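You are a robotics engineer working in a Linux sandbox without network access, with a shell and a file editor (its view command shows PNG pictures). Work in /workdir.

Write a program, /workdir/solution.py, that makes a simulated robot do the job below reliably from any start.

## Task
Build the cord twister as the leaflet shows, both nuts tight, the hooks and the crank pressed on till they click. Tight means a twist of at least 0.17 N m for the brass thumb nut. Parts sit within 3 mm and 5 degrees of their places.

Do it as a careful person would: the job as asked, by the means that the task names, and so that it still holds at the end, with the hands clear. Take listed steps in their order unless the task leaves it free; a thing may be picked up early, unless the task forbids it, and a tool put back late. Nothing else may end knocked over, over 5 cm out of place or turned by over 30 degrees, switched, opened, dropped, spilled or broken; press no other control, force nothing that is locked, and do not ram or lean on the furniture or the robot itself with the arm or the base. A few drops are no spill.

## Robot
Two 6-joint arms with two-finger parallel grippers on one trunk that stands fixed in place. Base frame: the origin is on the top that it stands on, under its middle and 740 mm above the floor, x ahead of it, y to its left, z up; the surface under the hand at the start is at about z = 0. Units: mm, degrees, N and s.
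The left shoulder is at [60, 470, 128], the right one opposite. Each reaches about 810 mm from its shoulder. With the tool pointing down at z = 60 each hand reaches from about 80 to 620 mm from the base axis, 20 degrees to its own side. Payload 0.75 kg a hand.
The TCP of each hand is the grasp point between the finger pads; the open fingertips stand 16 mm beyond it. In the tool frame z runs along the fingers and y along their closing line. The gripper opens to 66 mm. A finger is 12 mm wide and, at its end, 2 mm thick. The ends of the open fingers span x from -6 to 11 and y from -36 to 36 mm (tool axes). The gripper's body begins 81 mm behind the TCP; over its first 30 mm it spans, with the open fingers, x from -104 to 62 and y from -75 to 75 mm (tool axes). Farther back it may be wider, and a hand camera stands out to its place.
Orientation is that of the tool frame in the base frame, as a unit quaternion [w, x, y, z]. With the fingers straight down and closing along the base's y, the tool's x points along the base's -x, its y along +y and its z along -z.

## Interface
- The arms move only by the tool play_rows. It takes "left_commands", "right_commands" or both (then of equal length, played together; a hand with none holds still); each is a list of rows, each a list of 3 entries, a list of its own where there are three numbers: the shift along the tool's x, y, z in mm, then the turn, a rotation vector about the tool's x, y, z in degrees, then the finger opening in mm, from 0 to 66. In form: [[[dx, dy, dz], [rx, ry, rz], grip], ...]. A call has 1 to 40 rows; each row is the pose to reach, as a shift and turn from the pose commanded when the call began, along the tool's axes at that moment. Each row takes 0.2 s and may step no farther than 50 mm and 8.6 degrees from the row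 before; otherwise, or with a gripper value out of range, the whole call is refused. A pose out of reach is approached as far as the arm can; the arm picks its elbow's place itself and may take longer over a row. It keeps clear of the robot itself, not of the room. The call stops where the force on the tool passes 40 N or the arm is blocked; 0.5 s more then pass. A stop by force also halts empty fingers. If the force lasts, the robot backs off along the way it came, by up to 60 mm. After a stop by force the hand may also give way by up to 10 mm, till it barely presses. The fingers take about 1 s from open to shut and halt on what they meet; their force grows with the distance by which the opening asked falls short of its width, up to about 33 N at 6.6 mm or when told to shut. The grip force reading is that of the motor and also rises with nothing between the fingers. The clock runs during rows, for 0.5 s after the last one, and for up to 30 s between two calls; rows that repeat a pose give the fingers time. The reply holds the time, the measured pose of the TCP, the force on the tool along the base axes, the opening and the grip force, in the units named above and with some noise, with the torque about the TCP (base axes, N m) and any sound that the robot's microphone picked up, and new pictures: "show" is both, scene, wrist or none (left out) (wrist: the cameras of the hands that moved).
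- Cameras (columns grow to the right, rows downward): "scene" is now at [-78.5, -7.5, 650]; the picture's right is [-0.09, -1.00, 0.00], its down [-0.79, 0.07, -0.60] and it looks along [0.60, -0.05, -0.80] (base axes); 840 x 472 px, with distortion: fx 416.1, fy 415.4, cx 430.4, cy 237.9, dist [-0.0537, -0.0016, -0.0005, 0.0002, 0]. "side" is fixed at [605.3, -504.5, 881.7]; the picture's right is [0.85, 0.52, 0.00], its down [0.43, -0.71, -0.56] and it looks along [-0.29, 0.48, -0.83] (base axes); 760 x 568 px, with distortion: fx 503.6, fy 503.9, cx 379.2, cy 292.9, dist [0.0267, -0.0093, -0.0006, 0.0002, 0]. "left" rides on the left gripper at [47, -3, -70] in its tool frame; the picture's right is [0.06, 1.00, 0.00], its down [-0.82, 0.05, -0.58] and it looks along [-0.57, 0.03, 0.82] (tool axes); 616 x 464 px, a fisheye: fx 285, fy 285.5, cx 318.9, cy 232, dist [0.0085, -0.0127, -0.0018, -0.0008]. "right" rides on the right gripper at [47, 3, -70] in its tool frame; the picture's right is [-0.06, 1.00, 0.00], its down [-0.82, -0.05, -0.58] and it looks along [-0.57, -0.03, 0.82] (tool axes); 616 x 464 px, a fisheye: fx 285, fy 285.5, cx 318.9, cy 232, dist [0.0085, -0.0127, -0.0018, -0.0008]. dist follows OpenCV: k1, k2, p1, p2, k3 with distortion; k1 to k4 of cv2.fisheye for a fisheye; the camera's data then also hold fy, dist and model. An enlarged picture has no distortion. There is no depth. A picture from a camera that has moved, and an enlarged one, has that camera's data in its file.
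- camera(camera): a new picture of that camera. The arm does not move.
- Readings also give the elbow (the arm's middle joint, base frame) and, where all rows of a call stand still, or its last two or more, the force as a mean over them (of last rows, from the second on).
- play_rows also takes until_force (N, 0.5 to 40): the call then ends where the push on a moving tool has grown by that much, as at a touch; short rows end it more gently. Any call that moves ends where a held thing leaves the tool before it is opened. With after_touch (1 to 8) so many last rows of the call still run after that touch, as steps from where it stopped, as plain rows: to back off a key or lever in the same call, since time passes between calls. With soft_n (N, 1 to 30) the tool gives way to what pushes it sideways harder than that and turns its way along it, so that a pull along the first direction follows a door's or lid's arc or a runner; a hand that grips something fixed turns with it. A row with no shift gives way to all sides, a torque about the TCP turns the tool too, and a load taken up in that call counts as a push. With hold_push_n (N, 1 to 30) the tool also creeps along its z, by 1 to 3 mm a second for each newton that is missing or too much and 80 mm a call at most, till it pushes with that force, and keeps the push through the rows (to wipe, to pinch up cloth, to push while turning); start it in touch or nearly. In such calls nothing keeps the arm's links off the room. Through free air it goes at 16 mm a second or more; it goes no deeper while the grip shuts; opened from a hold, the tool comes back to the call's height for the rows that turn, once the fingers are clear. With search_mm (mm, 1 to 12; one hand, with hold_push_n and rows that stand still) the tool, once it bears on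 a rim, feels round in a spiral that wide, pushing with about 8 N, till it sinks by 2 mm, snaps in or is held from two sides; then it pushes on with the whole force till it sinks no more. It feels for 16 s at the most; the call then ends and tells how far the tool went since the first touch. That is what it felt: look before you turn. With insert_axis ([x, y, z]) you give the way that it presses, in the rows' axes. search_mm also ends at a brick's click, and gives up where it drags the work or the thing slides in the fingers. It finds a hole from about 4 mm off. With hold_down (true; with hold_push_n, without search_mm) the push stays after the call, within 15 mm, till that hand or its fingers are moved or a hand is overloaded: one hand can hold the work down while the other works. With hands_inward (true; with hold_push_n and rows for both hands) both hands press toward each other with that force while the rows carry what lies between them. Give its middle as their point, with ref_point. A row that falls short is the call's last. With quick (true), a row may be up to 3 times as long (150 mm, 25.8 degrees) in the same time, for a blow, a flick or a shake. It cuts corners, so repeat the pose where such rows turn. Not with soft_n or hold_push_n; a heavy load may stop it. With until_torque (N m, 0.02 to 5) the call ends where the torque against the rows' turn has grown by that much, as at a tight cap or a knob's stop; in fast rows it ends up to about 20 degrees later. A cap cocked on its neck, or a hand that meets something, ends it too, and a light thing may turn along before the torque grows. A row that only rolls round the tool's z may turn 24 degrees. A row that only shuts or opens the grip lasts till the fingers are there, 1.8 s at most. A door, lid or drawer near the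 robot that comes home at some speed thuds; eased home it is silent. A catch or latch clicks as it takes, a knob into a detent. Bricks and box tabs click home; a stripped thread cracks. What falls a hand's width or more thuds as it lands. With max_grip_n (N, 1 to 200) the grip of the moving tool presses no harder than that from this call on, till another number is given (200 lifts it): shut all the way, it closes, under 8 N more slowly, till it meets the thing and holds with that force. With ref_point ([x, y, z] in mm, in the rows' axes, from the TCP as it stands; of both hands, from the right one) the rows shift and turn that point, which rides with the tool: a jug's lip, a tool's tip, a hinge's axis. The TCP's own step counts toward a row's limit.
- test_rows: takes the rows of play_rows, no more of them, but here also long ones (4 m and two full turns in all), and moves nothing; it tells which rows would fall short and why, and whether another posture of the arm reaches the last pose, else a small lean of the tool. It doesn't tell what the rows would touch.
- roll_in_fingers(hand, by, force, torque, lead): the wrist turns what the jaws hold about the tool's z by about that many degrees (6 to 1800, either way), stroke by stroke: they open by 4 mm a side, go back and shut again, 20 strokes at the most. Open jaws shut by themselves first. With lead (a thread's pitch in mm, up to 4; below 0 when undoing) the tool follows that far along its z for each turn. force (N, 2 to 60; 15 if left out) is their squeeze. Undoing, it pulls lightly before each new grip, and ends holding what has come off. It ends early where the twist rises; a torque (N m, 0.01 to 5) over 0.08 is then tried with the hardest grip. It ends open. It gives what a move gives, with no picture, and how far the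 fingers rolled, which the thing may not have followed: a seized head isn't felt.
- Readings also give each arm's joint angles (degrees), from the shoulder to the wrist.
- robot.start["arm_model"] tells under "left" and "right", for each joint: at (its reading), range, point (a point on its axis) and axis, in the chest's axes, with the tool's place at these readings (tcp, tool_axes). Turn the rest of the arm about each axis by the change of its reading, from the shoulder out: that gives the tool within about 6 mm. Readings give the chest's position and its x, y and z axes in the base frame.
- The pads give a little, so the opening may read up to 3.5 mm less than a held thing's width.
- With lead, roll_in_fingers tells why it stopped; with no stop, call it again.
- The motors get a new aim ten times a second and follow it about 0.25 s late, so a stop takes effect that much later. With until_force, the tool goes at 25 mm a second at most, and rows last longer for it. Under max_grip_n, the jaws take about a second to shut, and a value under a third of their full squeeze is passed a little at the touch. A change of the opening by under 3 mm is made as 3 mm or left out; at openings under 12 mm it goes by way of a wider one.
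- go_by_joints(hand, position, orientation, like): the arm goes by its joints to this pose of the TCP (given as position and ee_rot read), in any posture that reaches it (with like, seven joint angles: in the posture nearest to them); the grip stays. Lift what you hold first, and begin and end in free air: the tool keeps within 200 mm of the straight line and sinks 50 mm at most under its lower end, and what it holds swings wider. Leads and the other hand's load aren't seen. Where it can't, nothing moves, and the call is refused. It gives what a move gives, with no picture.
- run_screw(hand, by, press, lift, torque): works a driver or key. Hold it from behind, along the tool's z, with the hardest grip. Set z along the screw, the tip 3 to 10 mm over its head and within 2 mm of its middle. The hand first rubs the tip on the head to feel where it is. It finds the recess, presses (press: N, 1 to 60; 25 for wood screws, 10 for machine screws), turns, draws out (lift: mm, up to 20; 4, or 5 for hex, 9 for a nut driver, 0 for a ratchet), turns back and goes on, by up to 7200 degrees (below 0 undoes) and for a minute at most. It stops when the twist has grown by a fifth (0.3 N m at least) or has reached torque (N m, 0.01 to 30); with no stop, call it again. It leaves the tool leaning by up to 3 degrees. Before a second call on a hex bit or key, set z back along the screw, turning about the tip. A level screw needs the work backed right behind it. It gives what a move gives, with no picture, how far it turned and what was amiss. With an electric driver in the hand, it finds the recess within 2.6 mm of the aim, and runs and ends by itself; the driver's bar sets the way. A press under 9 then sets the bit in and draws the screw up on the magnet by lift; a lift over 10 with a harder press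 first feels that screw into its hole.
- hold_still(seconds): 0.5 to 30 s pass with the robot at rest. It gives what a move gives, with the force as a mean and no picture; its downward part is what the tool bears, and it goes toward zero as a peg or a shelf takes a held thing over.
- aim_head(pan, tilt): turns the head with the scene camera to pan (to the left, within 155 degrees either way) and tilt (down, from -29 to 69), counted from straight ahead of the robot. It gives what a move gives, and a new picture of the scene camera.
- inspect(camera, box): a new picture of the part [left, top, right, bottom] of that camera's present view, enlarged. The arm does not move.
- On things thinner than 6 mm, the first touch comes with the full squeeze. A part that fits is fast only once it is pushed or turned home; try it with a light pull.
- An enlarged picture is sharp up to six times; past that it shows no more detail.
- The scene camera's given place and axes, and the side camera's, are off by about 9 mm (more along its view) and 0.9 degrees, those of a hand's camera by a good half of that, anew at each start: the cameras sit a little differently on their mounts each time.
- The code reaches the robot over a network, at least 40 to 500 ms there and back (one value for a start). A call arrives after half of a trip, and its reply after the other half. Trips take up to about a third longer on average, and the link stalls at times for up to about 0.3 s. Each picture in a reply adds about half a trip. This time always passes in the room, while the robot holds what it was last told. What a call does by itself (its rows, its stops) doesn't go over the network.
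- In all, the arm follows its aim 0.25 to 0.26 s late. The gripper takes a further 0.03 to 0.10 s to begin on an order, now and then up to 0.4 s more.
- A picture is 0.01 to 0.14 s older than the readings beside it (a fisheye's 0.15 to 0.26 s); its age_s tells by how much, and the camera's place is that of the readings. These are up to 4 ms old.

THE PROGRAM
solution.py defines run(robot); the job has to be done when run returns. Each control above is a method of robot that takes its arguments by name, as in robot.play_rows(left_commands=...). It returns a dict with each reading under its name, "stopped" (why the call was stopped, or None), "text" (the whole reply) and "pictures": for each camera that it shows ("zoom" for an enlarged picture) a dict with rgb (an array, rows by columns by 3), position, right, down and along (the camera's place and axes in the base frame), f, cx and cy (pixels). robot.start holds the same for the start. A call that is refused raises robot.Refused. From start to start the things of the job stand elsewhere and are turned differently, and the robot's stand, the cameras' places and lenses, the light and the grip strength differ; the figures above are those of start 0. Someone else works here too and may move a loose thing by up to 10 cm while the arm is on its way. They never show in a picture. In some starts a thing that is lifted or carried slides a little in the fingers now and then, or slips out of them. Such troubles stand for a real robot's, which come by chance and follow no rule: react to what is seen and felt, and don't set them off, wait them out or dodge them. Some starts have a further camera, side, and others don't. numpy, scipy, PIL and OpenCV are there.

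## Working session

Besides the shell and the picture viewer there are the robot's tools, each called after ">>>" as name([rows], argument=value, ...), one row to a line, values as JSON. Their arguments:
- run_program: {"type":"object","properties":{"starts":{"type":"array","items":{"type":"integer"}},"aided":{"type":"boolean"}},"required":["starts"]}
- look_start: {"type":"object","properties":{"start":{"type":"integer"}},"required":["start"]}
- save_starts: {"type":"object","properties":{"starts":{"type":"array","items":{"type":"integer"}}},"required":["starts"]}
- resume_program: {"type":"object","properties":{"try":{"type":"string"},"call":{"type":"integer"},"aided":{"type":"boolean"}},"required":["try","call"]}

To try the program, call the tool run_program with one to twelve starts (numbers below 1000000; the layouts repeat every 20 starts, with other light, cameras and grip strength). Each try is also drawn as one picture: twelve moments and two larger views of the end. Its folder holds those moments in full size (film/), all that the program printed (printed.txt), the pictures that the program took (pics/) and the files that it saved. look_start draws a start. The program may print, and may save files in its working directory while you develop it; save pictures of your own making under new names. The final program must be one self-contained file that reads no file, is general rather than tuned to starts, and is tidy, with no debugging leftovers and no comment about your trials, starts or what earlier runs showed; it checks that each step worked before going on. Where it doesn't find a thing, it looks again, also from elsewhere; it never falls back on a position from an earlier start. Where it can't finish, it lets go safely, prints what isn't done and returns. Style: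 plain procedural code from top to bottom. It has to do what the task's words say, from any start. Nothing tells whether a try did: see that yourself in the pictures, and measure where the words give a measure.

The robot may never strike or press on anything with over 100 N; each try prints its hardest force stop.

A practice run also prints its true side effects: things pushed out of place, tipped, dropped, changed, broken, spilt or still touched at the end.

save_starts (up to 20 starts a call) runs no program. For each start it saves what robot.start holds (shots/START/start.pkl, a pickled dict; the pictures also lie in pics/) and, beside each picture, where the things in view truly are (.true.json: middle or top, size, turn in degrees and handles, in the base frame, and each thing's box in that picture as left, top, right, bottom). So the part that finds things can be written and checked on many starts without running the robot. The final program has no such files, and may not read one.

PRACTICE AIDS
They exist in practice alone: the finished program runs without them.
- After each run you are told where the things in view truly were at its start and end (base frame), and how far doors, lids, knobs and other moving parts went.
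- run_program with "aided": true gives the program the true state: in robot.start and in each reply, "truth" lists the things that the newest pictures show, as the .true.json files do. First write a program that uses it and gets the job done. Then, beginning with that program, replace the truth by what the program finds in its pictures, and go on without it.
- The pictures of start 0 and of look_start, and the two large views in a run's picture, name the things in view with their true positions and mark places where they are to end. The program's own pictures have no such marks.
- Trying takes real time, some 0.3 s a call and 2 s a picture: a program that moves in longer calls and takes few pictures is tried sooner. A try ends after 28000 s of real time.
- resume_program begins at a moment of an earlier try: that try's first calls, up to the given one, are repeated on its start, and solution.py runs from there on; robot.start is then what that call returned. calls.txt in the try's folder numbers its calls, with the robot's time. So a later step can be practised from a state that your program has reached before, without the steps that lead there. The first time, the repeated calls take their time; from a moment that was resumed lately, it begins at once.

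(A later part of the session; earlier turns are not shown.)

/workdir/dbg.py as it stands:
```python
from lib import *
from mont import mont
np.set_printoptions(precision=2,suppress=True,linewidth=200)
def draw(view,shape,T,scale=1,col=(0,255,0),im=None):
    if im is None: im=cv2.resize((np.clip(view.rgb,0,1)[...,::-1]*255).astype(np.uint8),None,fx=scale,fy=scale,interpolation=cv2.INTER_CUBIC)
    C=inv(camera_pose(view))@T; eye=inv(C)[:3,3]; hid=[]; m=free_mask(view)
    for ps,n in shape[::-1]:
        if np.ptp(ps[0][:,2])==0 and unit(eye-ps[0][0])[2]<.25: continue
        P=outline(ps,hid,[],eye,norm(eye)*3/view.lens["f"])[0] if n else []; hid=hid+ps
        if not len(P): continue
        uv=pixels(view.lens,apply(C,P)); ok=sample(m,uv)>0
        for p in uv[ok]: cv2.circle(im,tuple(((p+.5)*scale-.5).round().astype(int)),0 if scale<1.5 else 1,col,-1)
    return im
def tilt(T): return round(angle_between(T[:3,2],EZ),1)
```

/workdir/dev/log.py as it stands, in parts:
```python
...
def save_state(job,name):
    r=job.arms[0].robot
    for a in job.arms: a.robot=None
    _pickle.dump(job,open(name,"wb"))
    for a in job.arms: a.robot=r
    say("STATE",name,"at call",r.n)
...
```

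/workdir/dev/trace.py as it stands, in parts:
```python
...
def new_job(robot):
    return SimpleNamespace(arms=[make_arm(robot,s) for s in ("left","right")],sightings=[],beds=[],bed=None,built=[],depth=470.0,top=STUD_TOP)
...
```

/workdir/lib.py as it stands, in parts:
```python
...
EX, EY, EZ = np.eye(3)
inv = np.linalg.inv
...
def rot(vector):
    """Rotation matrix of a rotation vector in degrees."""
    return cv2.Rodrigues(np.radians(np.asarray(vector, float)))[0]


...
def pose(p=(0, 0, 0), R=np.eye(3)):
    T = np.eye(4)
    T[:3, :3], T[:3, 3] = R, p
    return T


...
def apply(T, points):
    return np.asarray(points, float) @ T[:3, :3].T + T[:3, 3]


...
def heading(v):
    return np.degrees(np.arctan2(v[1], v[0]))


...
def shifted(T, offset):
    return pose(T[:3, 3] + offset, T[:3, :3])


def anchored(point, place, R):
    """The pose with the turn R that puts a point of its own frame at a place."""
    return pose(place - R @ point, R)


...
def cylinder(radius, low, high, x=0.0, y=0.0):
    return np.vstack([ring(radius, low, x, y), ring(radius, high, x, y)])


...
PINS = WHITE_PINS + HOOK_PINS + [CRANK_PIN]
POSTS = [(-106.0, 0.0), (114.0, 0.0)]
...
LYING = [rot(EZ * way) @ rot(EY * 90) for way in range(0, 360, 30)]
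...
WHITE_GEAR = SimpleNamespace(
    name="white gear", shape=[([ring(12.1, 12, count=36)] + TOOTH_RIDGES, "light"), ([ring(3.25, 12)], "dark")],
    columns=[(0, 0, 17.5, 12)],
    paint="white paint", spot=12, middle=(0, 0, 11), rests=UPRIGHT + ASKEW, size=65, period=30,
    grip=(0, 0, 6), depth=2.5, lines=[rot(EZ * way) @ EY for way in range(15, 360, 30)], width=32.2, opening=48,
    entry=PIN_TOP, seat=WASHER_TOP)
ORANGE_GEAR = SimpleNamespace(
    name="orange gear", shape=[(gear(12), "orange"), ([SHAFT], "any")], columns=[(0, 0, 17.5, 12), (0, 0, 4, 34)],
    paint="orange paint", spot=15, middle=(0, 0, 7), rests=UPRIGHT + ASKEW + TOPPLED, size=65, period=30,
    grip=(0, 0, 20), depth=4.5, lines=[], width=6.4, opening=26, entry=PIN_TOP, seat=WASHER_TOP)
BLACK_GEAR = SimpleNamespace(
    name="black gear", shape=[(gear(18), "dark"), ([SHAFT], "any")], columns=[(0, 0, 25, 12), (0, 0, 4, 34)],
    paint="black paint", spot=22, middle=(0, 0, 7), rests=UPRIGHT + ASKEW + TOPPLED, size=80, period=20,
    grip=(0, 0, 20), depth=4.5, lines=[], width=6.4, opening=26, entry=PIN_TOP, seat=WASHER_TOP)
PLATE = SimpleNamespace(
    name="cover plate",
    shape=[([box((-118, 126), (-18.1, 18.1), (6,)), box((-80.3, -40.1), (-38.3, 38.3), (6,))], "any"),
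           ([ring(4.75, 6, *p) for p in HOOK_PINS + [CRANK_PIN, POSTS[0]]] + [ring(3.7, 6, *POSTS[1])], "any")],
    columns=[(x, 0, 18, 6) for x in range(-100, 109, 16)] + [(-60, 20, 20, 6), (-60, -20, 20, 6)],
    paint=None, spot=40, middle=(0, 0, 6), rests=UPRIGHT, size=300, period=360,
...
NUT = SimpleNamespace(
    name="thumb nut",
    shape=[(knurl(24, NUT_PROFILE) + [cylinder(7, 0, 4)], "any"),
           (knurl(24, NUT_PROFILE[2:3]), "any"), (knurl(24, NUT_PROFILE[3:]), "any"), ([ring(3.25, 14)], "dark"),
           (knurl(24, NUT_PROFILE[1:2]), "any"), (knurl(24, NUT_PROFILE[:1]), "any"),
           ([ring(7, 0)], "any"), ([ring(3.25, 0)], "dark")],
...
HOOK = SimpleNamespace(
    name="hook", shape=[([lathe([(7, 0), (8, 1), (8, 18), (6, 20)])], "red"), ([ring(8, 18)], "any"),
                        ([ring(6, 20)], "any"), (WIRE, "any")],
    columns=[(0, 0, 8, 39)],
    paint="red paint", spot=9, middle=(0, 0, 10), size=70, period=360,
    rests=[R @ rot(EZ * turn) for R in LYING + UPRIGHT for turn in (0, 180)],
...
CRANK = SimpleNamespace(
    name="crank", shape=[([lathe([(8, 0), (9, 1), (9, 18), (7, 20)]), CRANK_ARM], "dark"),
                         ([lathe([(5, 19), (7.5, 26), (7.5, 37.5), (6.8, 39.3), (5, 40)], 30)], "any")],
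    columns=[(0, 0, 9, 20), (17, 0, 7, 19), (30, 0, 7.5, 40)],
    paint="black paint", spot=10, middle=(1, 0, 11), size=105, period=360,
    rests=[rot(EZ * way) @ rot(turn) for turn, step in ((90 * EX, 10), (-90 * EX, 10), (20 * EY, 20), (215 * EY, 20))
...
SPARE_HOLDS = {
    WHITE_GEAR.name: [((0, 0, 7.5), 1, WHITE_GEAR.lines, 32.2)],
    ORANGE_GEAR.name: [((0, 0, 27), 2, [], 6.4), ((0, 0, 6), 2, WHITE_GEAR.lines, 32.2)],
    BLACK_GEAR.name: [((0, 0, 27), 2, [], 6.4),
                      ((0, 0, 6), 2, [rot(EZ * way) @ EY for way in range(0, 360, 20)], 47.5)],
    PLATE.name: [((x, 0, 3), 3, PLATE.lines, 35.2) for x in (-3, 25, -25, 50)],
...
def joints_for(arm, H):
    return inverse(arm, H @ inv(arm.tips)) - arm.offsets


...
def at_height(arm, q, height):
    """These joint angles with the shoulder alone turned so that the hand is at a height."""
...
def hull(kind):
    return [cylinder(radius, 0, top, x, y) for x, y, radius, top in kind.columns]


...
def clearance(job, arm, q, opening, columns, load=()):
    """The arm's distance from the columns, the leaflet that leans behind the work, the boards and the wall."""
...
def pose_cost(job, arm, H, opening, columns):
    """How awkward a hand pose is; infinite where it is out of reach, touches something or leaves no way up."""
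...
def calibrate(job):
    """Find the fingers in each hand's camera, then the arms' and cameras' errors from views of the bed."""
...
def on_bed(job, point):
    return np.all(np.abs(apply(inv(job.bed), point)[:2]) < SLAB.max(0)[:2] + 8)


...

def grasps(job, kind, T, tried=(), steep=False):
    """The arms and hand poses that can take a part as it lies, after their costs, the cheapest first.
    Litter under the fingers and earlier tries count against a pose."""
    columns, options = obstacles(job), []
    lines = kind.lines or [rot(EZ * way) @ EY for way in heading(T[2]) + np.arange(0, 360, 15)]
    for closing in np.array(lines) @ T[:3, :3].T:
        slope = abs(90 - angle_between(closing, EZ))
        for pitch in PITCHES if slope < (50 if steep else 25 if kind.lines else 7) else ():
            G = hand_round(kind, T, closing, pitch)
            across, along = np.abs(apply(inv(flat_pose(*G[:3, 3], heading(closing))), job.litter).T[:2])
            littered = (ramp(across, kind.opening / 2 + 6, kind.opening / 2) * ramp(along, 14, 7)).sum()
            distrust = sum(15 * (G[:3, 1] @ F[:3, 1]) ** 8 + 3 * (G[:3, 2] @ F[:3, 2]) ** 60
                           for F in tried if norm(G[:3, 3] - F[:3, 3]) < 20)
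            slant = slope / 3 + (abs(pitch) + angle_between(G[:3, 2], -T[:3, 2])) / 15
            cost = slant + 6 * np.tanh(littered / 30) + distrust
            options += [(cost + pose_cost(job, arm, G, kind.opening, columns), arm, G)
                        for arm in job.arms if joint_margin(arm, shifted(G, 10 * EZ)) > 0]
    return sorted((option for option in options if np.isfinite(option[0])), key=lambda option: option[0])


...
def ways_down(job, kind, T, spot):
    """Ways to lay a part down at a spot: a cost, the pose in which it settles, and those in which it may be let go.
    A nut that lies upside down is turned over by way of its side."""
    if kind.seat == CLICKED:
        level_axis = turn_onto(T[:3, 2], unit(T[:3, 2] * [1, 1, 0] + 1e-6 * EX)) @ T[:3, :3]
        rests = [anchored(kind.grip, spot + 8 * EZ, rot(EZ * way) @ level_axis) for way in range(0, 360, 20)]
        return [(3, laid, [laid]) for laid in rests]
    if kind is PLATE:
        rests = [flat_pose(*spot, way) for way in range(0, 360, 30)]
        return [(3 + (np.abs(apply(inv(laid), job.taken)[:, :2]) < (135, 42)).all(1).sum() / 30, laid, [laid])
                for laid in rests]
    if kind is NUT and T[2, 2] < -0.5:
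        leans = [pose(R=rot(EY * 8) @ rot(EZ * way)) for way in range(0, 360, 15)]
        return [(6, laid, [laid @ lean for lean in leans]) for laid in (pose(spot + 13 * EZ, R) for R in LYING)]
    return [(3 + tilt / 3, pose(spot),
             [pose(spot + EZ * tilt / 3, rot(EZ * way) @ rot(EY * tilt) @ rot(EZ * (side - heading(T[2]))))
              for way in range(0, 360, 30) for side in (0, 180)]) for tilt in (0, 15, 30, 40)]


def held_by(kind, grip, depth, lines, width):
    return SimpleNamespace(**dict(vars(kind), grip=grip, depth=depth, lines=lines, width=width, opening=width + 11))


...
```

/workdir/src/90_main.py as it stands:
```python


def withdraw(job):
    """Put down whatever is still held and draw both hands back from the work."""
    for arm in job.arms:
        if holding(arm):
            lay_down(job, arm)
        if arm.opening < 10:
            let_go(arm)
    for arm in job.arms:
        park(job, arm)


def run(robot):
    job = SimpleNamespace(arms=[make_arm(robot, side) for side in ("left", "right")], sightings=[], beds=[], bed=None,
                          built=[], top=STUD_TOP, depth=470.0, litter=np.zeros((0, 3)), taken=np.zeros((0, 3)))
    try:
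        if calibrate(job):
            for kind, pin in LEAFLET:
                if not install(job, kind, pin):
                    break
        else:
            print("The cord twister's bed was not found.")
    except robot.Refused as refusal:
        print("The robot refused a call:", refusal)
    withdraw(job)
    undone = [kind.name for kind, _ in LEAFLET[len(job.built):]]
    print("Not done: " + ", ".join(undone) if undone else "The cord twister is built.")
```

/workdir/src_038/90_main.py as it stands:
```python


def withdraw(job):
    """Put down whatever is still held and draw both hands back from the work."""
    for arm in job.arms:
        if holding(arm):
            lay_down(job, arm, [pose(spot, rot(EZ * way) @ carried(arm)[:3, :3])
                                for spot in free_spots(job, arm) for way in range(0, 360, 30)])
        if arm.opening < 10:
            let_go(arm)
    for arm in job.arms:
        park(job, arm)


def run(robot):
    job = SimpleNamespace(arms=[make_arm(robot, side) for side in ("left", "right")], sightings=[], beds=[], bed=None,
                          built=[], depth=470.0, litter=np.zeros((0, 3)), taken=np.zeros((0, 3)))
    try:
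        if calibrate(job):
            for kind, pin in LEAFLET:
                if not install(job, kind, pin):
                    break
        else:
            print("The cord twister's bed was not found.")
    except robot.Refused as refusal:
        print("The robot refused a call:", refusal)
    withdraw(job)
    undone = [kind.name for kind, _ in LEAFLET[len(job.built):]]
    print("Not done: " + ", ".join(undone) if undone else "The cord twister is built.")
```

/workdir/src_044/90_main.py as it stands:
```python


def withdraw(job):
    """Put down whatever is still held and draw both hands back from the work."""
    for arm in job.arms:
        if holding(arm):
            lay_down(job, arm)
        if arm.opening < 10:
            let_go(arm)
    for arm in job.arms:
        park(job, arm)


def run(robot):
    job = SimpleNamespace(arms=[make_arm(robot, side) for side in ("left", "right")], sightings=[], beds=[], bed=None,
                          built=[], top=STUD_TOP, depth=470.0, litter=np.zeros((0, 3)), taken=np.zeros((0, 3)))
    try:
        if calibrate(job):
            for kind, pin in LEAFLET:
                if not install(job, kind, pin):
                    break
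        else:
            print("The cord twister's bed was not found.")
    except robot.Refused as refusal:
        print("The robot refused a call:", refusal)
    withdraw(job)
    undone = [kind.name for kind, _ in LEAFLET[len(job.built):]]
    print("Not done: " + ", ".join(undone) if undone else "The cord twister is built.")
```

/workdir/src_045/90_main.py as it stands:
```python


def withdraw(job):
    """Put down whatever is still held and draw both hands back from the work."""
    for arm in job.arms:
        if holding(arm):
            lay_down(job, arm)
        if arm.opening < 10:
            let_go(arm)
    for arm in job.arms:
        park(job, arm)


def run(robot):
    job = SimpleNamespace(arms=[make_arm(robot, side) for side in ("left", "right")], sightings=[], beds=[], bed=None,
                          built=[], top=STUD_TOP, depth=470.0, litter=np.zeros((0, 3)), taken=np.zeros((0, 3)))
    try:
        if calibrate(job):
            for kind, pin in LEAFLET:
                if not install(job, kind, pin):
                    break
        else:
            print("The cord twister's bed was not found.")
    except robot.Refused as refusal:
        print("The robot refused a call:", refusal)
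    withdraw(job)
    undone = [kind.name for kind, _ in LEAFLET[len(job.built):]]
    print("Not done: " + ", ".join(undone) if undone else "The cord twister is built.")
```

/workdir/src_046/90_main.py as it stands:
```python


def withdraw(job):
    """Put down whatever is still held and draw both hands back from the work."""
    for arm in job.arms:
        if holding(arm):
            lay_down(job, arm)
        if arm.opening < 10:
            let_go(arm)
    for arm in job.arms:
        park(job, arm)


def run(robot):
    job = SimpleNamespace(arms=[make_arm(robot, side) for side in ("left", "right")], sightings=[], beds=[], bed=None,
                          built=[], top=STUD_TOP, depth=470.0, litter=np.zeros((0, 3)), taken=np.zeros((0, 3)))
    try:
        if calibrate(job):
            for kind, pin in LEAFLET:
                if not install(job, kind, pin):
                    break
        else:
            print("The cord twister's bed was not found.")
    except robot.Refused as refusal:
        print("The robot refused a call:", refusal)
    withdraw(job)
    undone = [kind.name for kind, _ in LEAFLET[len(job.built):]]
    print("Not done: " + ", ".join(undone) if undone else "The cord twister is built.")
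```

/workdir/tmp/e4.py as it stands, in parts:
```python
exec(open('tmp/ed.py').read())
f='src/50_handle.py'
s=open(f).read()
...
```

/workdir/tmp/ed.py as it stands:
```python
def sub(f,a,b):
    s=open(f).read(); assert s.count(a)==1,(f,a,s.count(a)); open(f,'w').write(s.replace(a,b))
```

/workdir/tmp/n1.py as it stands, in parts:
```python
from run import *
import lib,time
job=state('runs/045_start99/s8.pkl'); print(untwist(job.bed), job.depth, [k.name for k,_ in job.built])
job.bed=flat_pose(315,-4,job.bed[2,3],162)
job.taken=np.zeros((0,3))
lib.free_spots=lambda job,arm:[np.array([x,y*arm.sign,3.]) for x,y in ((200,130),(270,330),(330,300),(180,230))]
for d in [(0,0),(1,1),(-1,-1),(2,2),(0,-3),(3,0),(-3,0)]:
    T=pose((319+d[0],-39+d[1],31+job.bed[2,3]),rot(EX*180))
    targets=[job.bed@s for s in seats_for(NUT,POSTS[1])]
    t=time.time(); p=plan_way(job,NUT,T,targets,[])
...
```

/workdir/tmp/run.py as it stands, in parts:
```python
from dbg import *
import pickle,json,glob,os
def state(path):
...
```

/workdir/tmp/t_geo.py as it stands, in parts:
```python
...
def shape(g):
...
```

```bash
cd /workdir && grep -h "#### DROP" runs/035_*/trace.txt | cut -c1-200 | sed 's/\[[0-9]* [0-9]*\] *#### DROP//' | sort | awk '{$1=$1};1' | cut -c1-150 | head -80
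```

```text
black gear from [270.5 314. 94.4] bed-local [-203.7 261.7 94.4] [([268.0, 342.0, 23.0], 0)]
black gear from [270.5 356.6 89. ] bed-local [207.2 326.8 89. ] [([274.0, 355.0, 23.0], 0)]
black gear from [295.7 399.2 93.2] bed-local [-119.6 -334.4 93.2] [([300.0, 412.0, 23.0], 0)]
black gear from [298.5 127.4 93.5] bed-local [ 57.8 -118.9 93.5] [([321.0, 239.0, 23.0], 0)]
black gear from [301. 299.6 93.1] bed-local [ 89.3 253.3 93.1] [([304.0, 358.0, 23.0], 0)]
black gear from [319.9 -24.4 93.9] bed-local [52.5 7.8 93.9] [([314.0, 66.0, 17.0], 0)]
black gear from [351.5 -8.1 103.2] bed-local [ 46.3 39.1 103.2] [([345.0, 37.0, 17.0], 0)]
black gear from [374.7 302.1 97. ] bed-local [256.1 218.4 97. ] [([377.0, 378.0, 23.0], 0)]
cover plate from [ 274.2 -118.3 78.8] bed-local [ 37.8 -95.4 78.8] [([315.0, -385.0, 17.0], 0)]
cover plate from [ 282.4 -228.2 79.8] bed-local [ -79.3 -183. 79.8] [([307.0, -346.0, 15.0], 11)]
cover plate from [ 294.4 -178.7 79.1] bed-local [ 102.6 -125.3 79.1] [([303.0, -260.0, 20.0], 6)]
cover plate from [ 294.9 -231.4 82. ] bed-local [ -24.7 -265.9 82. ] [([307.0, -333.0, 9.0], 0)]
cover plate from [ 302.1 -159.9 78.9] bed-local [ 43.8 -119.4 78.9] [([310.0, -258.0, 20.0], 5)]
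cover plate from [ 325.2 -169.6 82. ] bed-local [ 62.6 205.9 82. ] [([328.0, -197.0, 16.0], 7)]
cover plate from [ 334. -268.2 81.3] bed-local [-152.4 -181.9 81.3] [([343.0, -365.0, 16.0], 13)]
cover plate from [ 352.4 -247.9 81.1] bed-local [-94.5 228.8 81.1] [([359.0, -280.0, 14.0], 2)]
crank from [ 69.4 -176.9 111.4] bed-local [-138.6 -214.1 111.4] [([54.0, -189.0, 8.0], 89)]
crank from [ 94.3 -189.8 138.6] bed-local [-221.6 -54. 138.6] [([18.0, -339.0, 8.0], 89)]
crank from [ 201.3 -212.4 136.6] bed-local [193.3 200. 136.6] [([179.0, -196.0, 8.0], 89)]
crank from [ 212.2 -172.1 116.3] bed-local [ 31.2 -168.2 116.3] [([190.0, -276.0, 17.0], 80)]
crank from [ 258.8 -308.8 134.2] bed-local [-235.5 -161.6 134.2] [([256.0, -332.0, 22.0], 26)]
crank from [ 268. -305.1 111.1] bed-local [ 53.7 -268.5 111.1] [([227.0, -314.0, 14.0], 89)]
crank from [241. -74.8 129.7] bed-local [ -45.8 -101. 129.7] [([233.0, -79.0, 8.0], 89)]
crank from [258.9 -79.5 138.9] bed-local [ 40.6 90.9 138.9] [([204.0, -46.0, 11.0], 122)]
hook from [ 203.9 -141.1 114. ] bed-local [ 7.1 -148.7 114. ] [([219.0, -164.0, 8.0], 90), ([216.0, 0.0, 61.0], 0)]
hook from [ 207.4 -140.6 111.2] bed-local [ 9.2 -144.9 111.2] [([185.0, -101.0, 8.0], 90), ([275.0, -280.0, 14.0], 92)]
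hook from [ 238.4 -115.8 119.4] bed-local [-30.2 -96.5 119.4] [([198.0, -99.0, 8.0], 90), ([241.0, 7.0, 61.0], 0)]
hook from [ 278.8 -177.9 118.6] bed-local [ -29. -209.4 118.6] [([243.0, -237.0, 14.0], 90), ([208.0, -8.0, 61.0], 0)]
hook from [ 295. -101.6 117.9] bed-local [ 20.2 -66.8 117.9] [([225.0, -43.0, 61.0], 0), ([241.0, 7.0, 61.0], 0)]
hook from [ 295.9 -312.8 111.3] bed-local [-110.5 -262.5 111.3] [([288.0, -210.0, 14.0], 90), ([268.0, -450.0, 8.0], 90)]
hook from [ 301.4 -317.3 107.4] bed-local [-107.7 -268.8 107.4] [([292.0, -337.0, 14.0], 90), ([219.0, -83.0, 61.0], 0)]
hook from [ 314.9 -179.6 113.2] bed-local [ 4.4 -218.1 113.2] [([312.0, -217.0, 14.0], 90), ([295.0, -283.0, 14.0], 90)]
hook from [ 336.2 -158.5 110.7] bed-local [ 109.6 -114.3 110.7] [([360.0, -106.0, 16.0], 62), ([199.0, -19.0, 61.0], 0)]
hook from [ 348.7 -323.5 110. ] bed-local [-177.1 -231.9 110. ] [([375.0, -307.0, 14.0], 90), ([312.0, -202.0, 8.0], 89)]
hook from [ 365.2 -150.3 106.8] bed-local [-81. 130.6 106.8] [([356.0, -164.0, 26.0], 0), ([306.0, -168.0, 14.0], 90)]
hook from [229.2 -93.6 118.6] bed-local [-12.6 -85.7 118.6] [([256.0, -183.0, 10.0], 103), ([214.0, 32.0, 61.0], 0)]
hook from [318.9 -69. 116.8] bed-local [-31.3 -21.2 116.8] [([301.0, -91.0, 61.0], 0), ([266.0, -52.0, 61.0], 0)]
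hook from [335.2 -26. 116.5] bed-local [-18.4 19.1 116.5] [([368.0, -42.0, 61.0], 0), ([382.0, 9.0, 61.0], 0)]
hook from [358.8 85.4 117.8] bed-local [-62.5 -19.6 117.8] [([379.0, 42.0, 61.0], 0), ([424.0, -30.0, 8.0], 90)]
hook from [394.3 -73.2 122.9] bed-local [-37.5 141.3 122.9] [([480.0, -131.0, 8.0], 90), ([379.0, 42.0, 61.0], 0)]
orange gear from [213.8 -3.1 97.1] bed-local [-54.8 -4.6 97.1] [([214.0, 31.0, 35.0], 0), ([249.0, 145.0, 12.0], 123)]
orange gear from [224. 3.1 95.7] bed-local [-60.2 -19.5 95.7] [([247.0, 43.0, 35.0], 0), ([314.0, -6.0, 33.0], 89)]
orange gear from [231.9 -54.8 92.1] bed-local [-35.1 -8.2 92.1] [([192.0, -37.0, 35.0], 0), ([177.0, 152.0, 12.0], 123)]
orange gear from [235.8 92.4 94.5] bed-local [-93.2 101.7 94.5] [([236.0, 142.0, 20.0], 13), ([241.0, 7.0, 35.0], 0)]
orange gear from [271.3 166.8 89.3] bed-local [ 33.1 129.7 89.3] [([271.0, 164.0, 23.0], 0), ([267.0, 238.0, 23.0], 0)]
orange gear from [305.3 -91.3 93.3] bed-local [-56.1 -29.6 93.3] [([266.0, -52.0, 35.0], 0), ([291.0, 82.0, 17.0], 0)]
orange gear from [391. 16.6 92.3] bed-local [-61. -37. 92.3] [([386.0, 73.0, 12.0], 123), ([368.0, -41.0, 35.0], 0)]
orange gear from [432.6 220.8 90.6] bed-local [-180.8 -118.5 90.6] [([429.0, 229.0, 27.0], 17), ([303.0, 304.0, 23.0], 0)]
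thumb nut from [ 239.4 -125.8 83.4] bed-local [ -57.2 -151. 83.4] [([232.0, -177.0, 7.0], 180), ([254.0, -264.0, 13.0], 0)]
thumb nut from [ 280.4 -125.9 89.7] bed-local [ 60.3 -92.1 89.7] [([234.0, -178.0, 7.0], 0), ([194.0, 49.0, 50.0], 0)]
thumb nut from [ 295.2 -266. 90.6] bed-local [ -87. -221.8 90.6] [([298.0, -316.0, 18.0], 90), ([166.0, -83.0, 50.0], 0)]
thumb nut from [ 301.5 -210.3 85.8] bed-local [-137.9 -115.4 85.8] [([282.0, -231.0, 13.0], 180), ([519.0, -311.0, 7.0], 0)]
thumb nut from [ 319.6 -200.3 85. ] bed-local [ -32.9 -177.2 85. ] [([331.0, -277.0, 13.0], 180), ([391.0, -277.0, 13.0], 0)]
thumb nut from [ 342.6 -141.2 80.8] bed-local [ 77.1 -90. 80.8] [([402.0, -208.0, 13.0], 0), ([273.0, -200.0, 13.0], 0)]
thumb nut from [ 360.1 -165.9 92.5] bed-local [ -65. -121. 92.5] [([395.0, -201.0, 7.0], 0), ([249.0, -102.0, 50.0], 180)]
thumb nut from [ 407.7 -195.8 87.7] bed-local [ 155.4 -123.7 87.7] [([400.0, -209.0, 13.0], 0), ([189.0, -4.0, 50.0], 0)]
thumb nut from [ 496.8 -233.3 82.2] bed-local [-229.8 175. 82.2] [([494.0, -252.0, 16.0], 164), ([420.0, -28.0, 50.0], 0)]
thumb nut from [230.1 -91.9 85.2] bed-local [ -0.3 -92.9 85.2] [([225.0, -145.0, 12.0], 90), ([431.0, -182.0, 7.0], 0)]
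thumb nut from [238.7 -91.5 85. ] bed-local [113.7 101.1 85. ] [([296.0, -185.0, 13.0], 0), ([195.0, 380.0, 7.0], 0)]
thumb nut from [245.6 -66.5 89.3] bed-local [ -5. -54.8 89.3] [([298.0, -184.0, 10.0], 164), ([265.0, -198.0, 13.0], 0)]
thumb nut from [365.2 19.6 92.5] bed-local [ 94.9 -32.8 92.5] [([158.0, 9.0, 50.0], 0), ([429.0, -195.0, 7.0], 180)]
thumb nut from [370.8 -55.3 89.9] bed-local [110.9 -6. 89.9] [([318.0, -137.0, 7.0], 180), ([163.0, 19.0, 50.0], 0)]
thumb nut from [427.1 -35.1 92.3] bed-local [-109.2 2.8 92.3] [([424.0, -68.0, 23.0], 0), ([515.0, -247.0, 9.0], 22)]
thumb nut from [432. 1.5 90.9] bed-local [-100.1 84.7 90.9] [([477.0, -52.0, 8.0], 179), ([322.0, -272.0, 13.0], 0)]
white gear from [278.2 75.7 86.9] bed-local [-48.3 98.4 86.9] [([298.0, 103.0, 17.0], 90), ([247.0, -23.0, 24.0], 0)]
white gear from [283.5 37.6 84.3] bed-local [18.5 0.9 84.3] [([294.0, 78.0, 22.0], 0), ([218.0, 20.0, 24.0], 0)]
white gear from [298.6 -20.3 79. ] bed-local [14.2 4.6 79. ] [([297.0, 43.0, 22.0], 0), ([244.0, 13.0, 24.0], 0)]
white gear from [306.4 109.8 85.7] bed-local [112.8 96. 85.7] [([328.0, 181.0, 12.0], 0), ([219.0, -53.0, 24.0], 0)]
white gear from [306.9 189.5 82.3] bed-local [ 66.4 -180.7 82.3] [([300.0, 282.0, 12.0], 0), ([361.0, -12.0, 24.0], 0)]
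white gear from [322. 130.9 80.9] bed-local [103.2 126. 80.9] [([310.0, 139.0, 9.0], 169), ([294.0, -62.0, 24.0], 0)]
white gear from [339.2 140.9 84.3] bed-local [-64.8 -78.1 84.3] [([345.0, 153.0, 6.0], 0), ([355.0, 61.0, 24.0], 0)]
white gear from [374.8 340.9 82.5] bed-local [ -5.2 372.5 82.5] [([411.0, 424.0, 6.0], 180), ([221.0, 2.0, 24.0], 0)]
```

```bash
cd /workdir && nproc && free -g && cat tmp/ed.py && cat src/10_geom.py | head -120
```

```text
2
               total        used        free      shared  buff/cache   available
Mem:               3           0           3           0           0           3
Swap:              0           0           0
def sub(f,a,b):
    s=open(f).read(); assert s.count(a)==1,(f,a,s.count(a)); open(f,'w').write(s.replace(a,b))


# ---------------------------------------------------------------- geometry

EX, EY, EZ = np.eye(3)
inv = np.linalg.inv
norm = np.linalg.norm


def rot(vector):
    """Rotation matrix of a rotation vector in degrees."""
    return cv2.Rodrigues(np.radians(np.asarray(vector, float)))[0]


def rotvec(R):
    return Rotation.from_matrix(R).as_rotvec(degrees=True)


def pose(p=(0, 0, 0), R=np.eye(3)):
    T = np.eye(4)
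    T[:3, :3], T[:3, 3] = R, p
    return T


def twist(x):
    return pose(x[:3], rot(x[3:]))


def untwist(T):
    return np.r_[T[:3, 3], rotvec(T[:3, :3])]


def apply(T, points):
    return np.asarray(points, float) @ T[:3, :3].T + T[:3, 3]


def unit(v):
    return v / np.maximum(norm(v, axis=-1, keepdims=True), 1e-12)


def heading(v):
    return np.degrees(np.arctan2(v[1], v[0]))


def angle_between(a, b):
    return np.degrees(np.arctan2(norm(np.cross(a, b)), np.dot(a, b)))


def angle_about(axis, a, b):
    return np.degrees(np.arctan2(np.cross(a, b) @ axis, a @ b - (a @ axis) * (b @ axis)))


def turn_onto(a, b):
    """The smallest rotation that takes direction a to direction b."""
    return rot(unit(np.cross(a, b)) * angle_between(a, b))


def orthonormal(columns):
    u, _, v = np.linalg.svd(np.array(columns, float).T)
    return u @ v


def flat_pose(x, y, z=0.0, yaw=0.0):
    return pose((x, y, z), rot(EZ * yaw))


def shifted(T, offset):
    return pose(T[:3, 3] + offset, T[:3, :3])


def anchored(point, place, R):
    """The pose with the turn R that puts a point of its own frame at a place."""
    return pose(place - R @ point, R)


def downward(yaw, pitch=0.0):
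    """Hand pointing down, its camera on the side `yaw`; pitch lowers the camera's side."""
    return rot(EZ * yaw) @ rot(EY * pitch) @ np.diag([1.0, -1.0, -1.0])
```

```bash
cd /workdir && cat > tmp/mc2.py <<'E'
from run import *
import lib,time,sys
rng=np.random.default_rng(int(sys.argv[1])); N=int(sys.argv[2]); which=sys.argv[3].split(',')
job=state('runs/045_start99/s13.pkl'); built=job.built; job.taken=np.zeros((0,3))
beds=[state(f).bed for f in sorted(glob.glob('runs/036_*/s0.pkl')+glob.glob('runs/038_*/s0.pkl'))]
lib.free_spots=lambda job,arm:[p for p in (np.array([x,y*arm.sign,3.]) for x,y in((200,130),(290,300),(330,230),(220,260))) if not (np.abs(apply(inv(job.bed),p)[:2])<(190,120)).all()]
CASES={'nutU':(NUT,7,np.eye(3)),'nutD':(NUT,7,rot(EX*180)),'nutL':(NUT,7,rot(EY*90)),'hook':(HOOK,10,rot(EY*90)),'crank':(CRANK,12,rot(EX*90)),
 'white':(WHITE_GEAR,1,np.eye(3)),'orU':(ORANGE_GEAR,3,np.eye(3)),'orT':(ORANGE_GEAR,3,rot(EY*123)),'blU':(BLACK_GEAR,5,np.eye(3))}
def collides(P,n):
    x,y,z=P.T
    if ((abs(x)<129.6)&(abs(y)<57.5)&(z<16.9)).any(): return True
    cyl=[(*p,8,31.5) for p in POSTS]+[(*p,3.5,29) for p in PINS]
    for k,T in built[:n]:
        if k is PLATE:
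            if ((z>31.5)&(z<37.5)&(((x>-118)&(x<126)&(abs(y)<18.1))|((x>-80.3)&(x<-40.1)&(abs(y)<38.3)))).any(): return True
            if ((((x>-114)&(x<122)&(abs(y)<14))|((x>-76)&(x<-44)&(abs(y)<34)))).any(): return True
        else: cyl+=[(*apply(T,[a,b,0])[:2],r,T[2,3]+t) for a,b,r,t in k.columns]
    return any(((np.hypot(x-a,y-b)<r)&(z<t)).any() for a,b,r,t in cyl)
def draw_case(name):
    kind,n,R0=CASES[name]
    pts=np.vstack([p for ps,_ in kind.shape for p in ps]) if kind is not WHITE_GEAR else cylinder(17.5,0,12)
    pts=np.vstack([pts,(pts+kind.middle)/2,[kind.middle]])
    while True:
        R=rot(EZ*rng.uniform(0,360))@R0
        p=np.array([rng.uniform(-150,150),rng.uniform(-80,80),0]); on=abs(p[0])<126 and abs(p[1])<54
        L=anchored(kind.middle,p,R); L=shifted(L,EZ*((17 if on else 0)-apply(L,pts)[:,2].min()))
        if not collides(apply(L,pts),n): return kind,n,L,p,on
if __name__=='__main__':
  for name in which:
    res=[]
    for it in range(N):
        kind,n,L,p,on=draw_case(name); job.bed=beds[rng.integers(len(beds))]; job.built=built[:n]
        T=job.bed@L; job.depth=max(490,apply(T,kind.middle)[0]+15)
        holds=[kind]+[held_by(kind,*h) for h in SPARE_HOLDS[kind.name]]
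        g=[grasps(job,h,T,steep=True) for h in holds]; c=[o[0][0] if o else np.inf for o in g]
        res.append((on,min(c),c))
        if not np.isfinite(min(c)): print('   none',name,p[:2].round(),round(heading(L[:,2])),T[:2,3].round())
    for on in (True,False):
        r=[x for x in res if x[0]==on]
        if r: print(name,'on bed' if on else 'beside',len(r),'no grasp',sum(not np.isfinite(x[1]) for x in r),'per hold',np.isfinite([x[2] for x in r]).sum(0),'median cost',np.median([x[1] for x in r]).round(1),flush=True)
E
(time ./py tmp/mc2.py 1 60 nutU,nutD,nutL,white,orU) > tmp/a.txt 2>&1 &
(time ./py tmp/mc2.py 1 60 hook,crank,orT,blU) > tmp/b.txt 2>&1; wait; cat tmp/a.txt tmp/b.txt
```

```text
   none nutU [-142.   -9.] 0 [462. -32.]
   none nutU [-28. -32.] 0 [254.  63.]
nutU on bed 40 no grasp 1 per hold [38 39  0] median cost 0.3
nutU beside 20 no grasp 1 per hold [19 19  0] median cost 0.8
   none nutD [-96. -34.] -78 [186.  11.]
   none nutD [-91. -29.] -106 [411.  53.]
nutD on bed 36 no grasp 2 per hold [13 34  0] median cost 18.3
nutD beside 24 no grasp 0 per hold [24 24  0] median cost 12.8
   none nutL [-144.  -37.] 153 [493. -15.]
   none nutL [-86. -34.] 0 [181.  25.]
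   none nutL [ -9. -25.] 82 [263. -14.]
nutL on bed 30 no grasp 2 per hold [22 27 27] median cost 6.6
nutL beside 30 no grasp 1 per hold [28 29 25] median cost 8.1
white on bed 47 no grasp 0 per hold [47 47] median cost 0.1
white beside 13 no grasp 0 per hold [13 13] median cost 0.6
orU on bed 53 no grasp 0 per hold [53 53 53] median cost 0.1
orU beside 7 no grasp 0 per hold [7 7 7] median cost 0.1

real	4m10.705s
user	4m9.055s
sys	0m0.056s
   none hook [-148.  -38.] 143 [469.  91.]
   none hook [-32. -43.] 68 [324. 130.]
   none hook [89. 27.] -17 [312. 119.]
   none hook [115. -29.] 167 [377. -84.]
   none hook [-28. -32.] -5 [258.  73.]
hook on bed 39 no grasp 4 per hold [32 18 27  0] median cost 8.1
hook beside 21 no grasp 1 per hold [19 11 14  0] median cost 6.9
crank on bed 32 no grasp 0 per hold [31 22 27] median cost 6.6
crank beside 28 no grasp 0 per hold [28 22 26] median cost 6.7
orT on bed 46 no grasp 0 per hold [46 45 46] median cost 9.1
orT beside 14 no grasp 0 per hold [14 14 14] median cost 8.9
blU on bed 58 no grasp 0 per hold [58 58 58] median cost 0.1
blU beside 2 no grasp 0 per hold [2 2 2] median cost 2.1

real	2m59.632s
user	2m58.709s
sys	0m0.048s
```

```bash
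cd /workdir
cat > dev/probe.py <<'E'
def run(robot):
    print([l for l in robot.start["text"].split("\n") if not l.startswith(("left","chest","head"))])
    r=robot.camera(camera="right")
    for t in r.get("truth") or []:
        if "bed" in t["name"] or "nut" in t["name"]: print(t["name"],t["centre"],t["yaw"],t.get("tilt"))
    robot.inspect(camera="right",box=[200,140,440,320])
    robot.aim_head(pan=-12,tilt=55)
    robot.inspect(camera="scene",box=[330,160,530,320])
E
cp dev/probe.py solution.py
```

```text
(no output)
```

>>> resume_program(try="047_start3199", call=637, aided=true)

```text
start 3199: the program crashed; ended at 1291 s after 3 calls; force stops 0; side effects: twister cover is still touched; picture: runs/048_start3199/film.png
truly, at the start (base frame, mm): cord twister bed middle [317.0, 0.0, 26.0], turned 165.0 degrees; plain white gear middle [300.0, 405.0, 12.0], turned -58.0 degrees; plain white gear middle [317.0, 296.0, 12.0], turned 130.0 degrees; orange hook gear middle [467.0, 458.0, 23.0], turned -143.0 degrees; orange hook gear middle [471.0, 332.0, 23.0], turned -141.0 degrees; orange hook gear middle [381.0, 210.0, 20.0], turned -67.0 degrees; large black gear middle [377.0, 459.0, 23.0], turned 170.0 degrees; cover plate middle [367.0, -341.0, 17.0], turned 1.0 degrees; brass thumb nut middle [429.0, -133.0, 7.0], turned -36.0 degrees; brass thumb nut middle [515.0, -247.0, 9.0], turned 77.0 degrees; red hook middle [355.0, -262.0, 14.0], turned -62.0 degrees; red hook middle [476.0, -96.0, 8.0], turned 85.0 degrees; red hook middle [365.0, -139.0, 10.0], turned 177.0 degrees; black crank middle [260.0, -216.0, 14.0], turned 29.0 degrees; parts board middle [366.0, -271.0, 10.0], turned -89.0 degrees; leaflet middle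 [631.0, 70.0, 133.0], turned -89.0 degrees
truly, at the end (base frame, mm): cord twister bed middle [315.0, -4.0, 26.0], turned 162.0 degrees; plain white gear middle [300.0, 1.0, 24.0], turned -92.0 degrees; plain white gear middle [358.0, -18.0, 24.0], turned 88.0 degrees; orange hook gear middle [381.0, 3.0, 35.0], turned 102.0 degrees; orange hook gear middle [329.0, -8.0, 35.0], turned -20.0 degrees; orange hook gear middle [365.0, -47.0, 35.0], turned -18.0 degrees; large black gear middle [264.0, 12.0, 35.0], turned 102.0 degrees; cover plate middle [313.0, -2.0, 34.0], turned 163.0 degrees; brass thumb nut middle [319.0, -39.0, 23.0], turned -164.0 degrees; brass thumb nut middle [416.0, -36.0, 44.0], turned 35.0 degrees; red hook middle [353.0, -262.0, 14.0], turned -62.0 degrees; red hook middle [476.0, -96.0, 8.0], turned 85.0 degrees; red hook middle [363.0, -138.0, 9.0], turned 173.0 degrees; black crank middle [257.0, -216.0, 14.0], turned 29.0 degrees; parts board middle [363.0, -272.0, 10.0], turned -89.0 degrees; parts board middle [360.0, 346.0, 7.0], turned -93.0 degrees
['time_s: 1290.8', 'right_position: [324.3, -43.4, 49.0]', 'right_ee_rot: [0.291, -0.625, 0.667, 0.283]', 'right_ft_force: [-10.8, -16.5, 29.7]', 'right_ft_torque: [-0.34, -0.48, -0.24]', 'right_grip_width: 32.6', 'right_grasp_force: 0.0', 'right_joint angles: [47.3, 20.4, 0.0, 112.8, 78.2, 29.0, -104.9]', 'right_elbow: [169.0, -351.7, 388.1]', "right joints allow a turn about the tool's z of: [280.0, -70.0]"]
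cord twister bed [315.0, -4.0, 26.0] 162.0 0
brass thumb nut [319.0, -39.0, 23.0] -164.0 180
brass thumb nut [416.0, -36.0, 44.0] 35.0 0
Traceback (most recent call last):
  File "solution.py", line 7, in run
    robot.aim_head(pan=-12,tilt=55)
    ~~~~~~~~~~~~~~^^^^^^^^^^^^^^^^^
Refused: no such method
```

```bash
cd /workdir && cp final_046.py solution.py && ls runs/048_start3199/pics runs/048_start3199/film | tail -30; cat > tmp/n2.py <<'E'
import cv2,glob,numpy as np
fs=sorted(glob.glob('runs/048_start3199/pics/*.png'))[-2:]+sorted(glob.glob('runs/048_start3199/film/*'))[-1:]
print(fs)
ims=[cv2.imread(f) for f in fs]; ims=[cv2.resize(i,(int(500*i.shape[1]/i.shape[0]),500)) for i in ims]
cv2.imwrite('tmp/m.png',np.hstack(ims))
E
./py tmp/n2.py; grep -n "aim_head" solution.py
```

```text
runs/048_start3199/film:
00_0s.png
01_38s.png
02_90s.png
03_136s.png
04_193s.png
05_304s.png
06_419s.png
07_643s.png
08_758s.png
09_894s.png
10_1108s.png
11_1291s.png

runs/048_start3199/pics:
699_right.json
699_right.png
700_zoom.json
700_zoom.png
['runs/048_start3199/pics/699_right.png', 'runs/048_start3199/pics/700_zoom.png', 'runs/048_start3199/film/11_1291s.png']
```

View /workdir/tmp/m.png

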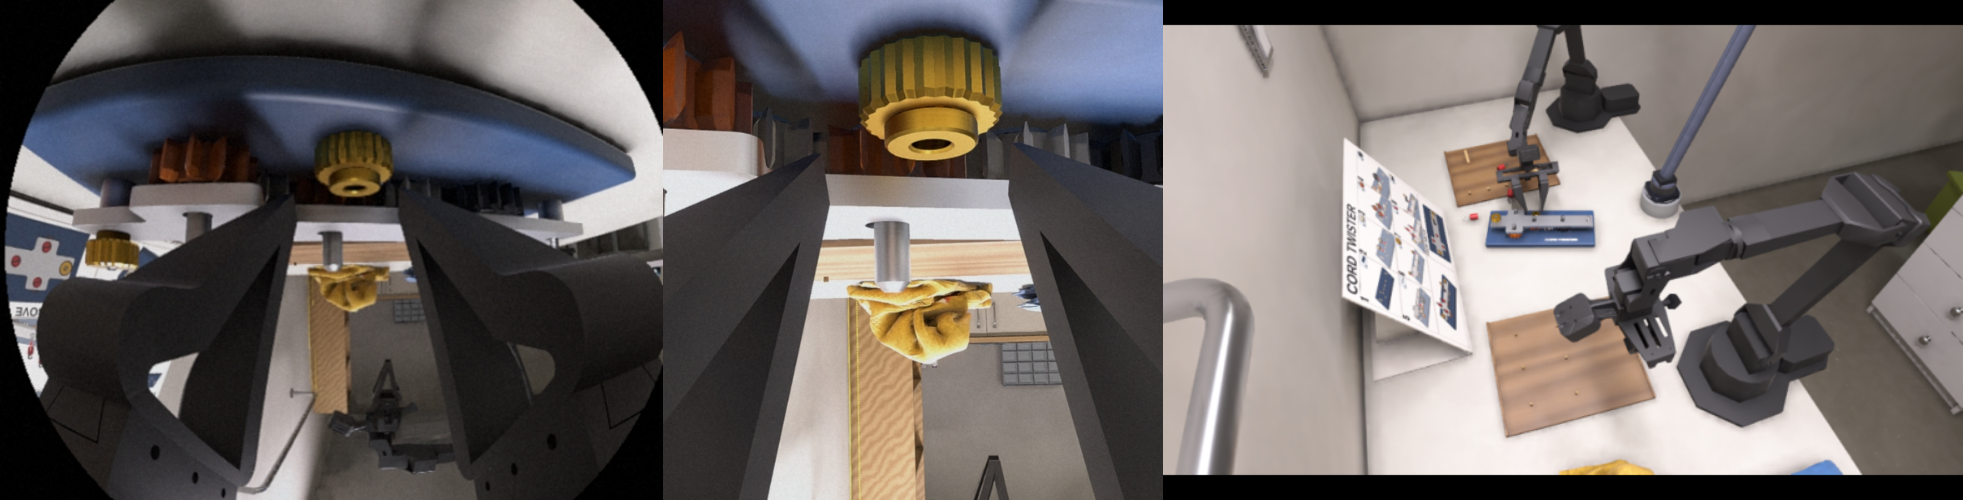

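```bash
cd /workdir && cat > tmp/e1.py <<'E'
exec(open('tmp/ed.py').read())
f='src/50_handle.py'
sub(f,'''def grasps(job, kind, T, tried=(), steep=False):''','''def grasp_cost(job, arm, G, opening, columns):
    """How awkward a grasp is; on the bed also by how near the shoulder's arc leads the fingers to what stands there."""
    cost = pose_cost(job, arm, G, opening, columns)
    if np.isfinite(cost) and on_bed(job, G[:3, 3]):
        arc = [at_height(arm, joints_for(arm, G), G[2, 3] + rise) for rise in (8, 16)]
        cost += 2 * max(0, 5 - min(clearance(job, arm, q, opening, columns) for q in arc))
    return cost


def grasps(job, kind, T, tried=(), steep=False):''')
sub(f,"options += [(cost + pose_cost(job, arm, G, kind.opening, columns), arm, G)","options += [(cost + grasp_cost(job, arm, G, kind.opening, columns), arm, G)")
sub(f,'''    """Ways to lay a part down at a spot: a cost, the pose in which it settles, and those in which it may be let go.
    A nut that lies upside down is turned over by way of its side."""''','''    """Ways to lay a part down at a spot: a cost, the pose from which it goes on, and those in which it may be let go.
    A nut that lies upside down is turned over by way of its side. A nut or gear with no room to be righted
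    is first put aside just as it lies."""''')
sub(f,'''    if kind is NUT and T[2, 2] < -0.5:
        leans = [pose(R=rot(EY * 8) @ rot(EZ * way)) for way in range(0, 360, 15)]
        return [(6, laid, [laid @ lean for lean in leans]) for laid in (pose(spot + 13 * EZ, R) for R in LYING)]
    return [(3 + tilt / 3, pose(spot),
             [pose(spot + EZ * tilt / 3, rot(EZ * way) @ rot(EY * tilt) @ rot(EZ * (side - heading(T[2]))))
              for way in range(0, 360, 30) for side in (0, 180)]) for tilt in (0, 15, 30, 40)]
''','''    place = spot + EZ * (apply(T, kind.grip)[2] - apply(T, np.vstack(hull(kind)))[:, 2].min())
    aside = [(20 if on_bed(job, T[:3, 3]) else 100, pose(spot),
              [anchored(kind.grip, place, rot(EZ * way) @ T[:3, :3]) for way in range(0, 360, 30)])]
    if kind is NUT and T[2, 2] < -0.5:
        leans = [pose(R=rot(EY * 8) @ rot(EZ * way)) for way in range(0, 360, 15)]
        return [(6, laid, [laid @ lean for lean in leans]) for laid in (pose(spot + 13 * EZ, R) for R in LYING)] + aside
    return [(3 + tilt / 3, pose(spot),
             [pose(spot + EZ * tilt / 3, rot(EZ * way) @ rot(EY * tilt) @ rot(EZ * (side - heading(T[2]))))
              for way in range(0, 360, 30) for side in (0, 180)]) for tilt in (0, 15, 30, 40)] + aside
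''')
E
python tmp/e1.py && cat src/[0-8]*.py > lib.py && awk 'length>120' lib.py; (./py tmp/n1.py > tmp/a.txt 2>&1 &) ; cat > tmp/n3.py <<'E'
import sys; sys.argv=['x','2','110','hook']
import lib
lib.SPARE_HOLDS['hook']+= [((0,0,5),2,[],14.5),((0,0,15),2,[],14.5)]
exec(open('tmp/mc2.py').read().replace("if not np.isfinite(min(c)): print('   none',","if not np.isfinite(c[0]): print('   ',np.array(c).round(),"))
E
./py tmp/n3.py; cat tmp/a.txt
```

```text
    [inf inf 11. inf inf 33.] hook [ 83. -29.] -39 [343. -47.]
    [inf 14. inf inf inf inf] hook [63. 38.] -14 [358.  -9.]
    [inf inf  8. inf inf 24.] hook [ 5. 28.] 55 [397.  94.]
    [inf inf inf inf 46. inf] hook [142. -25.] 102 [341. -50.]
    [inf 26. inf inf inf inf] hook [-33.  37.] 137 [286.  17.]
    [inf inf inf inf inf inf] hook [13. 28.] 19 [284.  77.]
    [inf 20.  6. inf inf 15.] hook [-83.  49.] 73 [184. -26.]
    [inf inf 15. inf inf 36.] hook [-23.  33.] 13 [345.   1.]
    [inf inf inf inf inf inf] hook [ -9. -26.] -173 [287. -63.]
    [inf inf inf inf inf inf] hook [ 52. -36.] 157 [337.  32.]
    [inf inf  9. inf inf 16.] hook [102.  31.] 133 [340.  45.]
    [inf 27. inf inf inf inf] hook [-102.   29.] -172 [405.  50.]
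    [inf 18. inf inf inf inf] hook [140.  15.] -80 [404.  24.]
    [inf 56.  9. inf inf 30.] hook [-106.   31.] 159 [178. -41.]
    [inf inf inf inf inf inf] hook [75. 34.] -22 [414.  27.]
    [inf inf  8. inf inf 33.] hook [146.  19.] 69 [406. -90.]
    [inf 21. 11. inf 39. 22.] hook [ 97. -35.] -156 [425. -90.]
hook on bed 72 no grasp 4 per hold [58 43 55  0 55 65] median cost 7.2
hook beside 38 no grasp 0 per hold [35 24 33  0 32 36] median cost 6.5
[320.63  -6.55   0.     0.     0.   162.4 ] 493.4515020961209 ['white gear', 'white gear', 'orange gear', 'orange gear', 'orange gear', 'black gear', 'cover plate', 'thumb nut']
(0, 0) [-14.62  32.05  31.  ] cost 47.22688403401423 [0, 15, 0] 18
    right (0, 0, 10) 255.00000000000003 10.0
(1, 1) [-15.26  30.79  31.  ] cost 49.89423444638198 [0, 10, 0] 18
    right (0, 0, 10) 255.00000000000003 10.0
(-1, -1) [-13.98  33.31  31.  ] cost 46.76398695188992 [0, 21, 0] 19
    right (0, 0, 10) 255.00000000000003 10.0
(2, 2) [-15.9   29.53  31.  ] cost 54.20451417709417 [0, 2, 0] 17
    right (0, 0, 10) 75.00000000000003 -20.0
(0, -3) [-15.55  34.9   31.  ] cost 46.31893521627595 [0, 26, 0] 18
    right (0, 0, 10) 240.00000000000003 10.0
(3, 0) [-17.47  31.12  31.  ] cost inf [0, 0, 0] 17
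(-3, 0) [-11.77  32.98  31.  ] cost 44.44218772491257 [0, 21, 0] 18
    right (0, 0, 10) 255.00000000000003 10.0
```

```bash
cd /workdir && cat > dev/t19.py <<'E'
def main(robot):
    job=new_job(robot); job.litter=job.taken=np.zeros((0,3))
    print(calibrate(job)); save_state(job,"s0.pkl")
E
./build.sh src/90_main.py dev/log.py dev/trace.py dev/t19.py; python3 -c "import solution"; grep -l load_state dev/*.py; grep -h "load_state(robot,\"" dev/t1[0-5].py | head -3
```

```text
dev/log.py
dev/t10.py
dev/t13.py
dev/t14.py
dev/t15.py
dev/t3.py
dev/t4.py
dev/t6.py
dev/t7.py
dev/t8.py
dev/t9.py
dev/trace.py
    job=load_state(robot,"/workdir/runs/010_start0/s1.pkl"); L,R=job.arms
```

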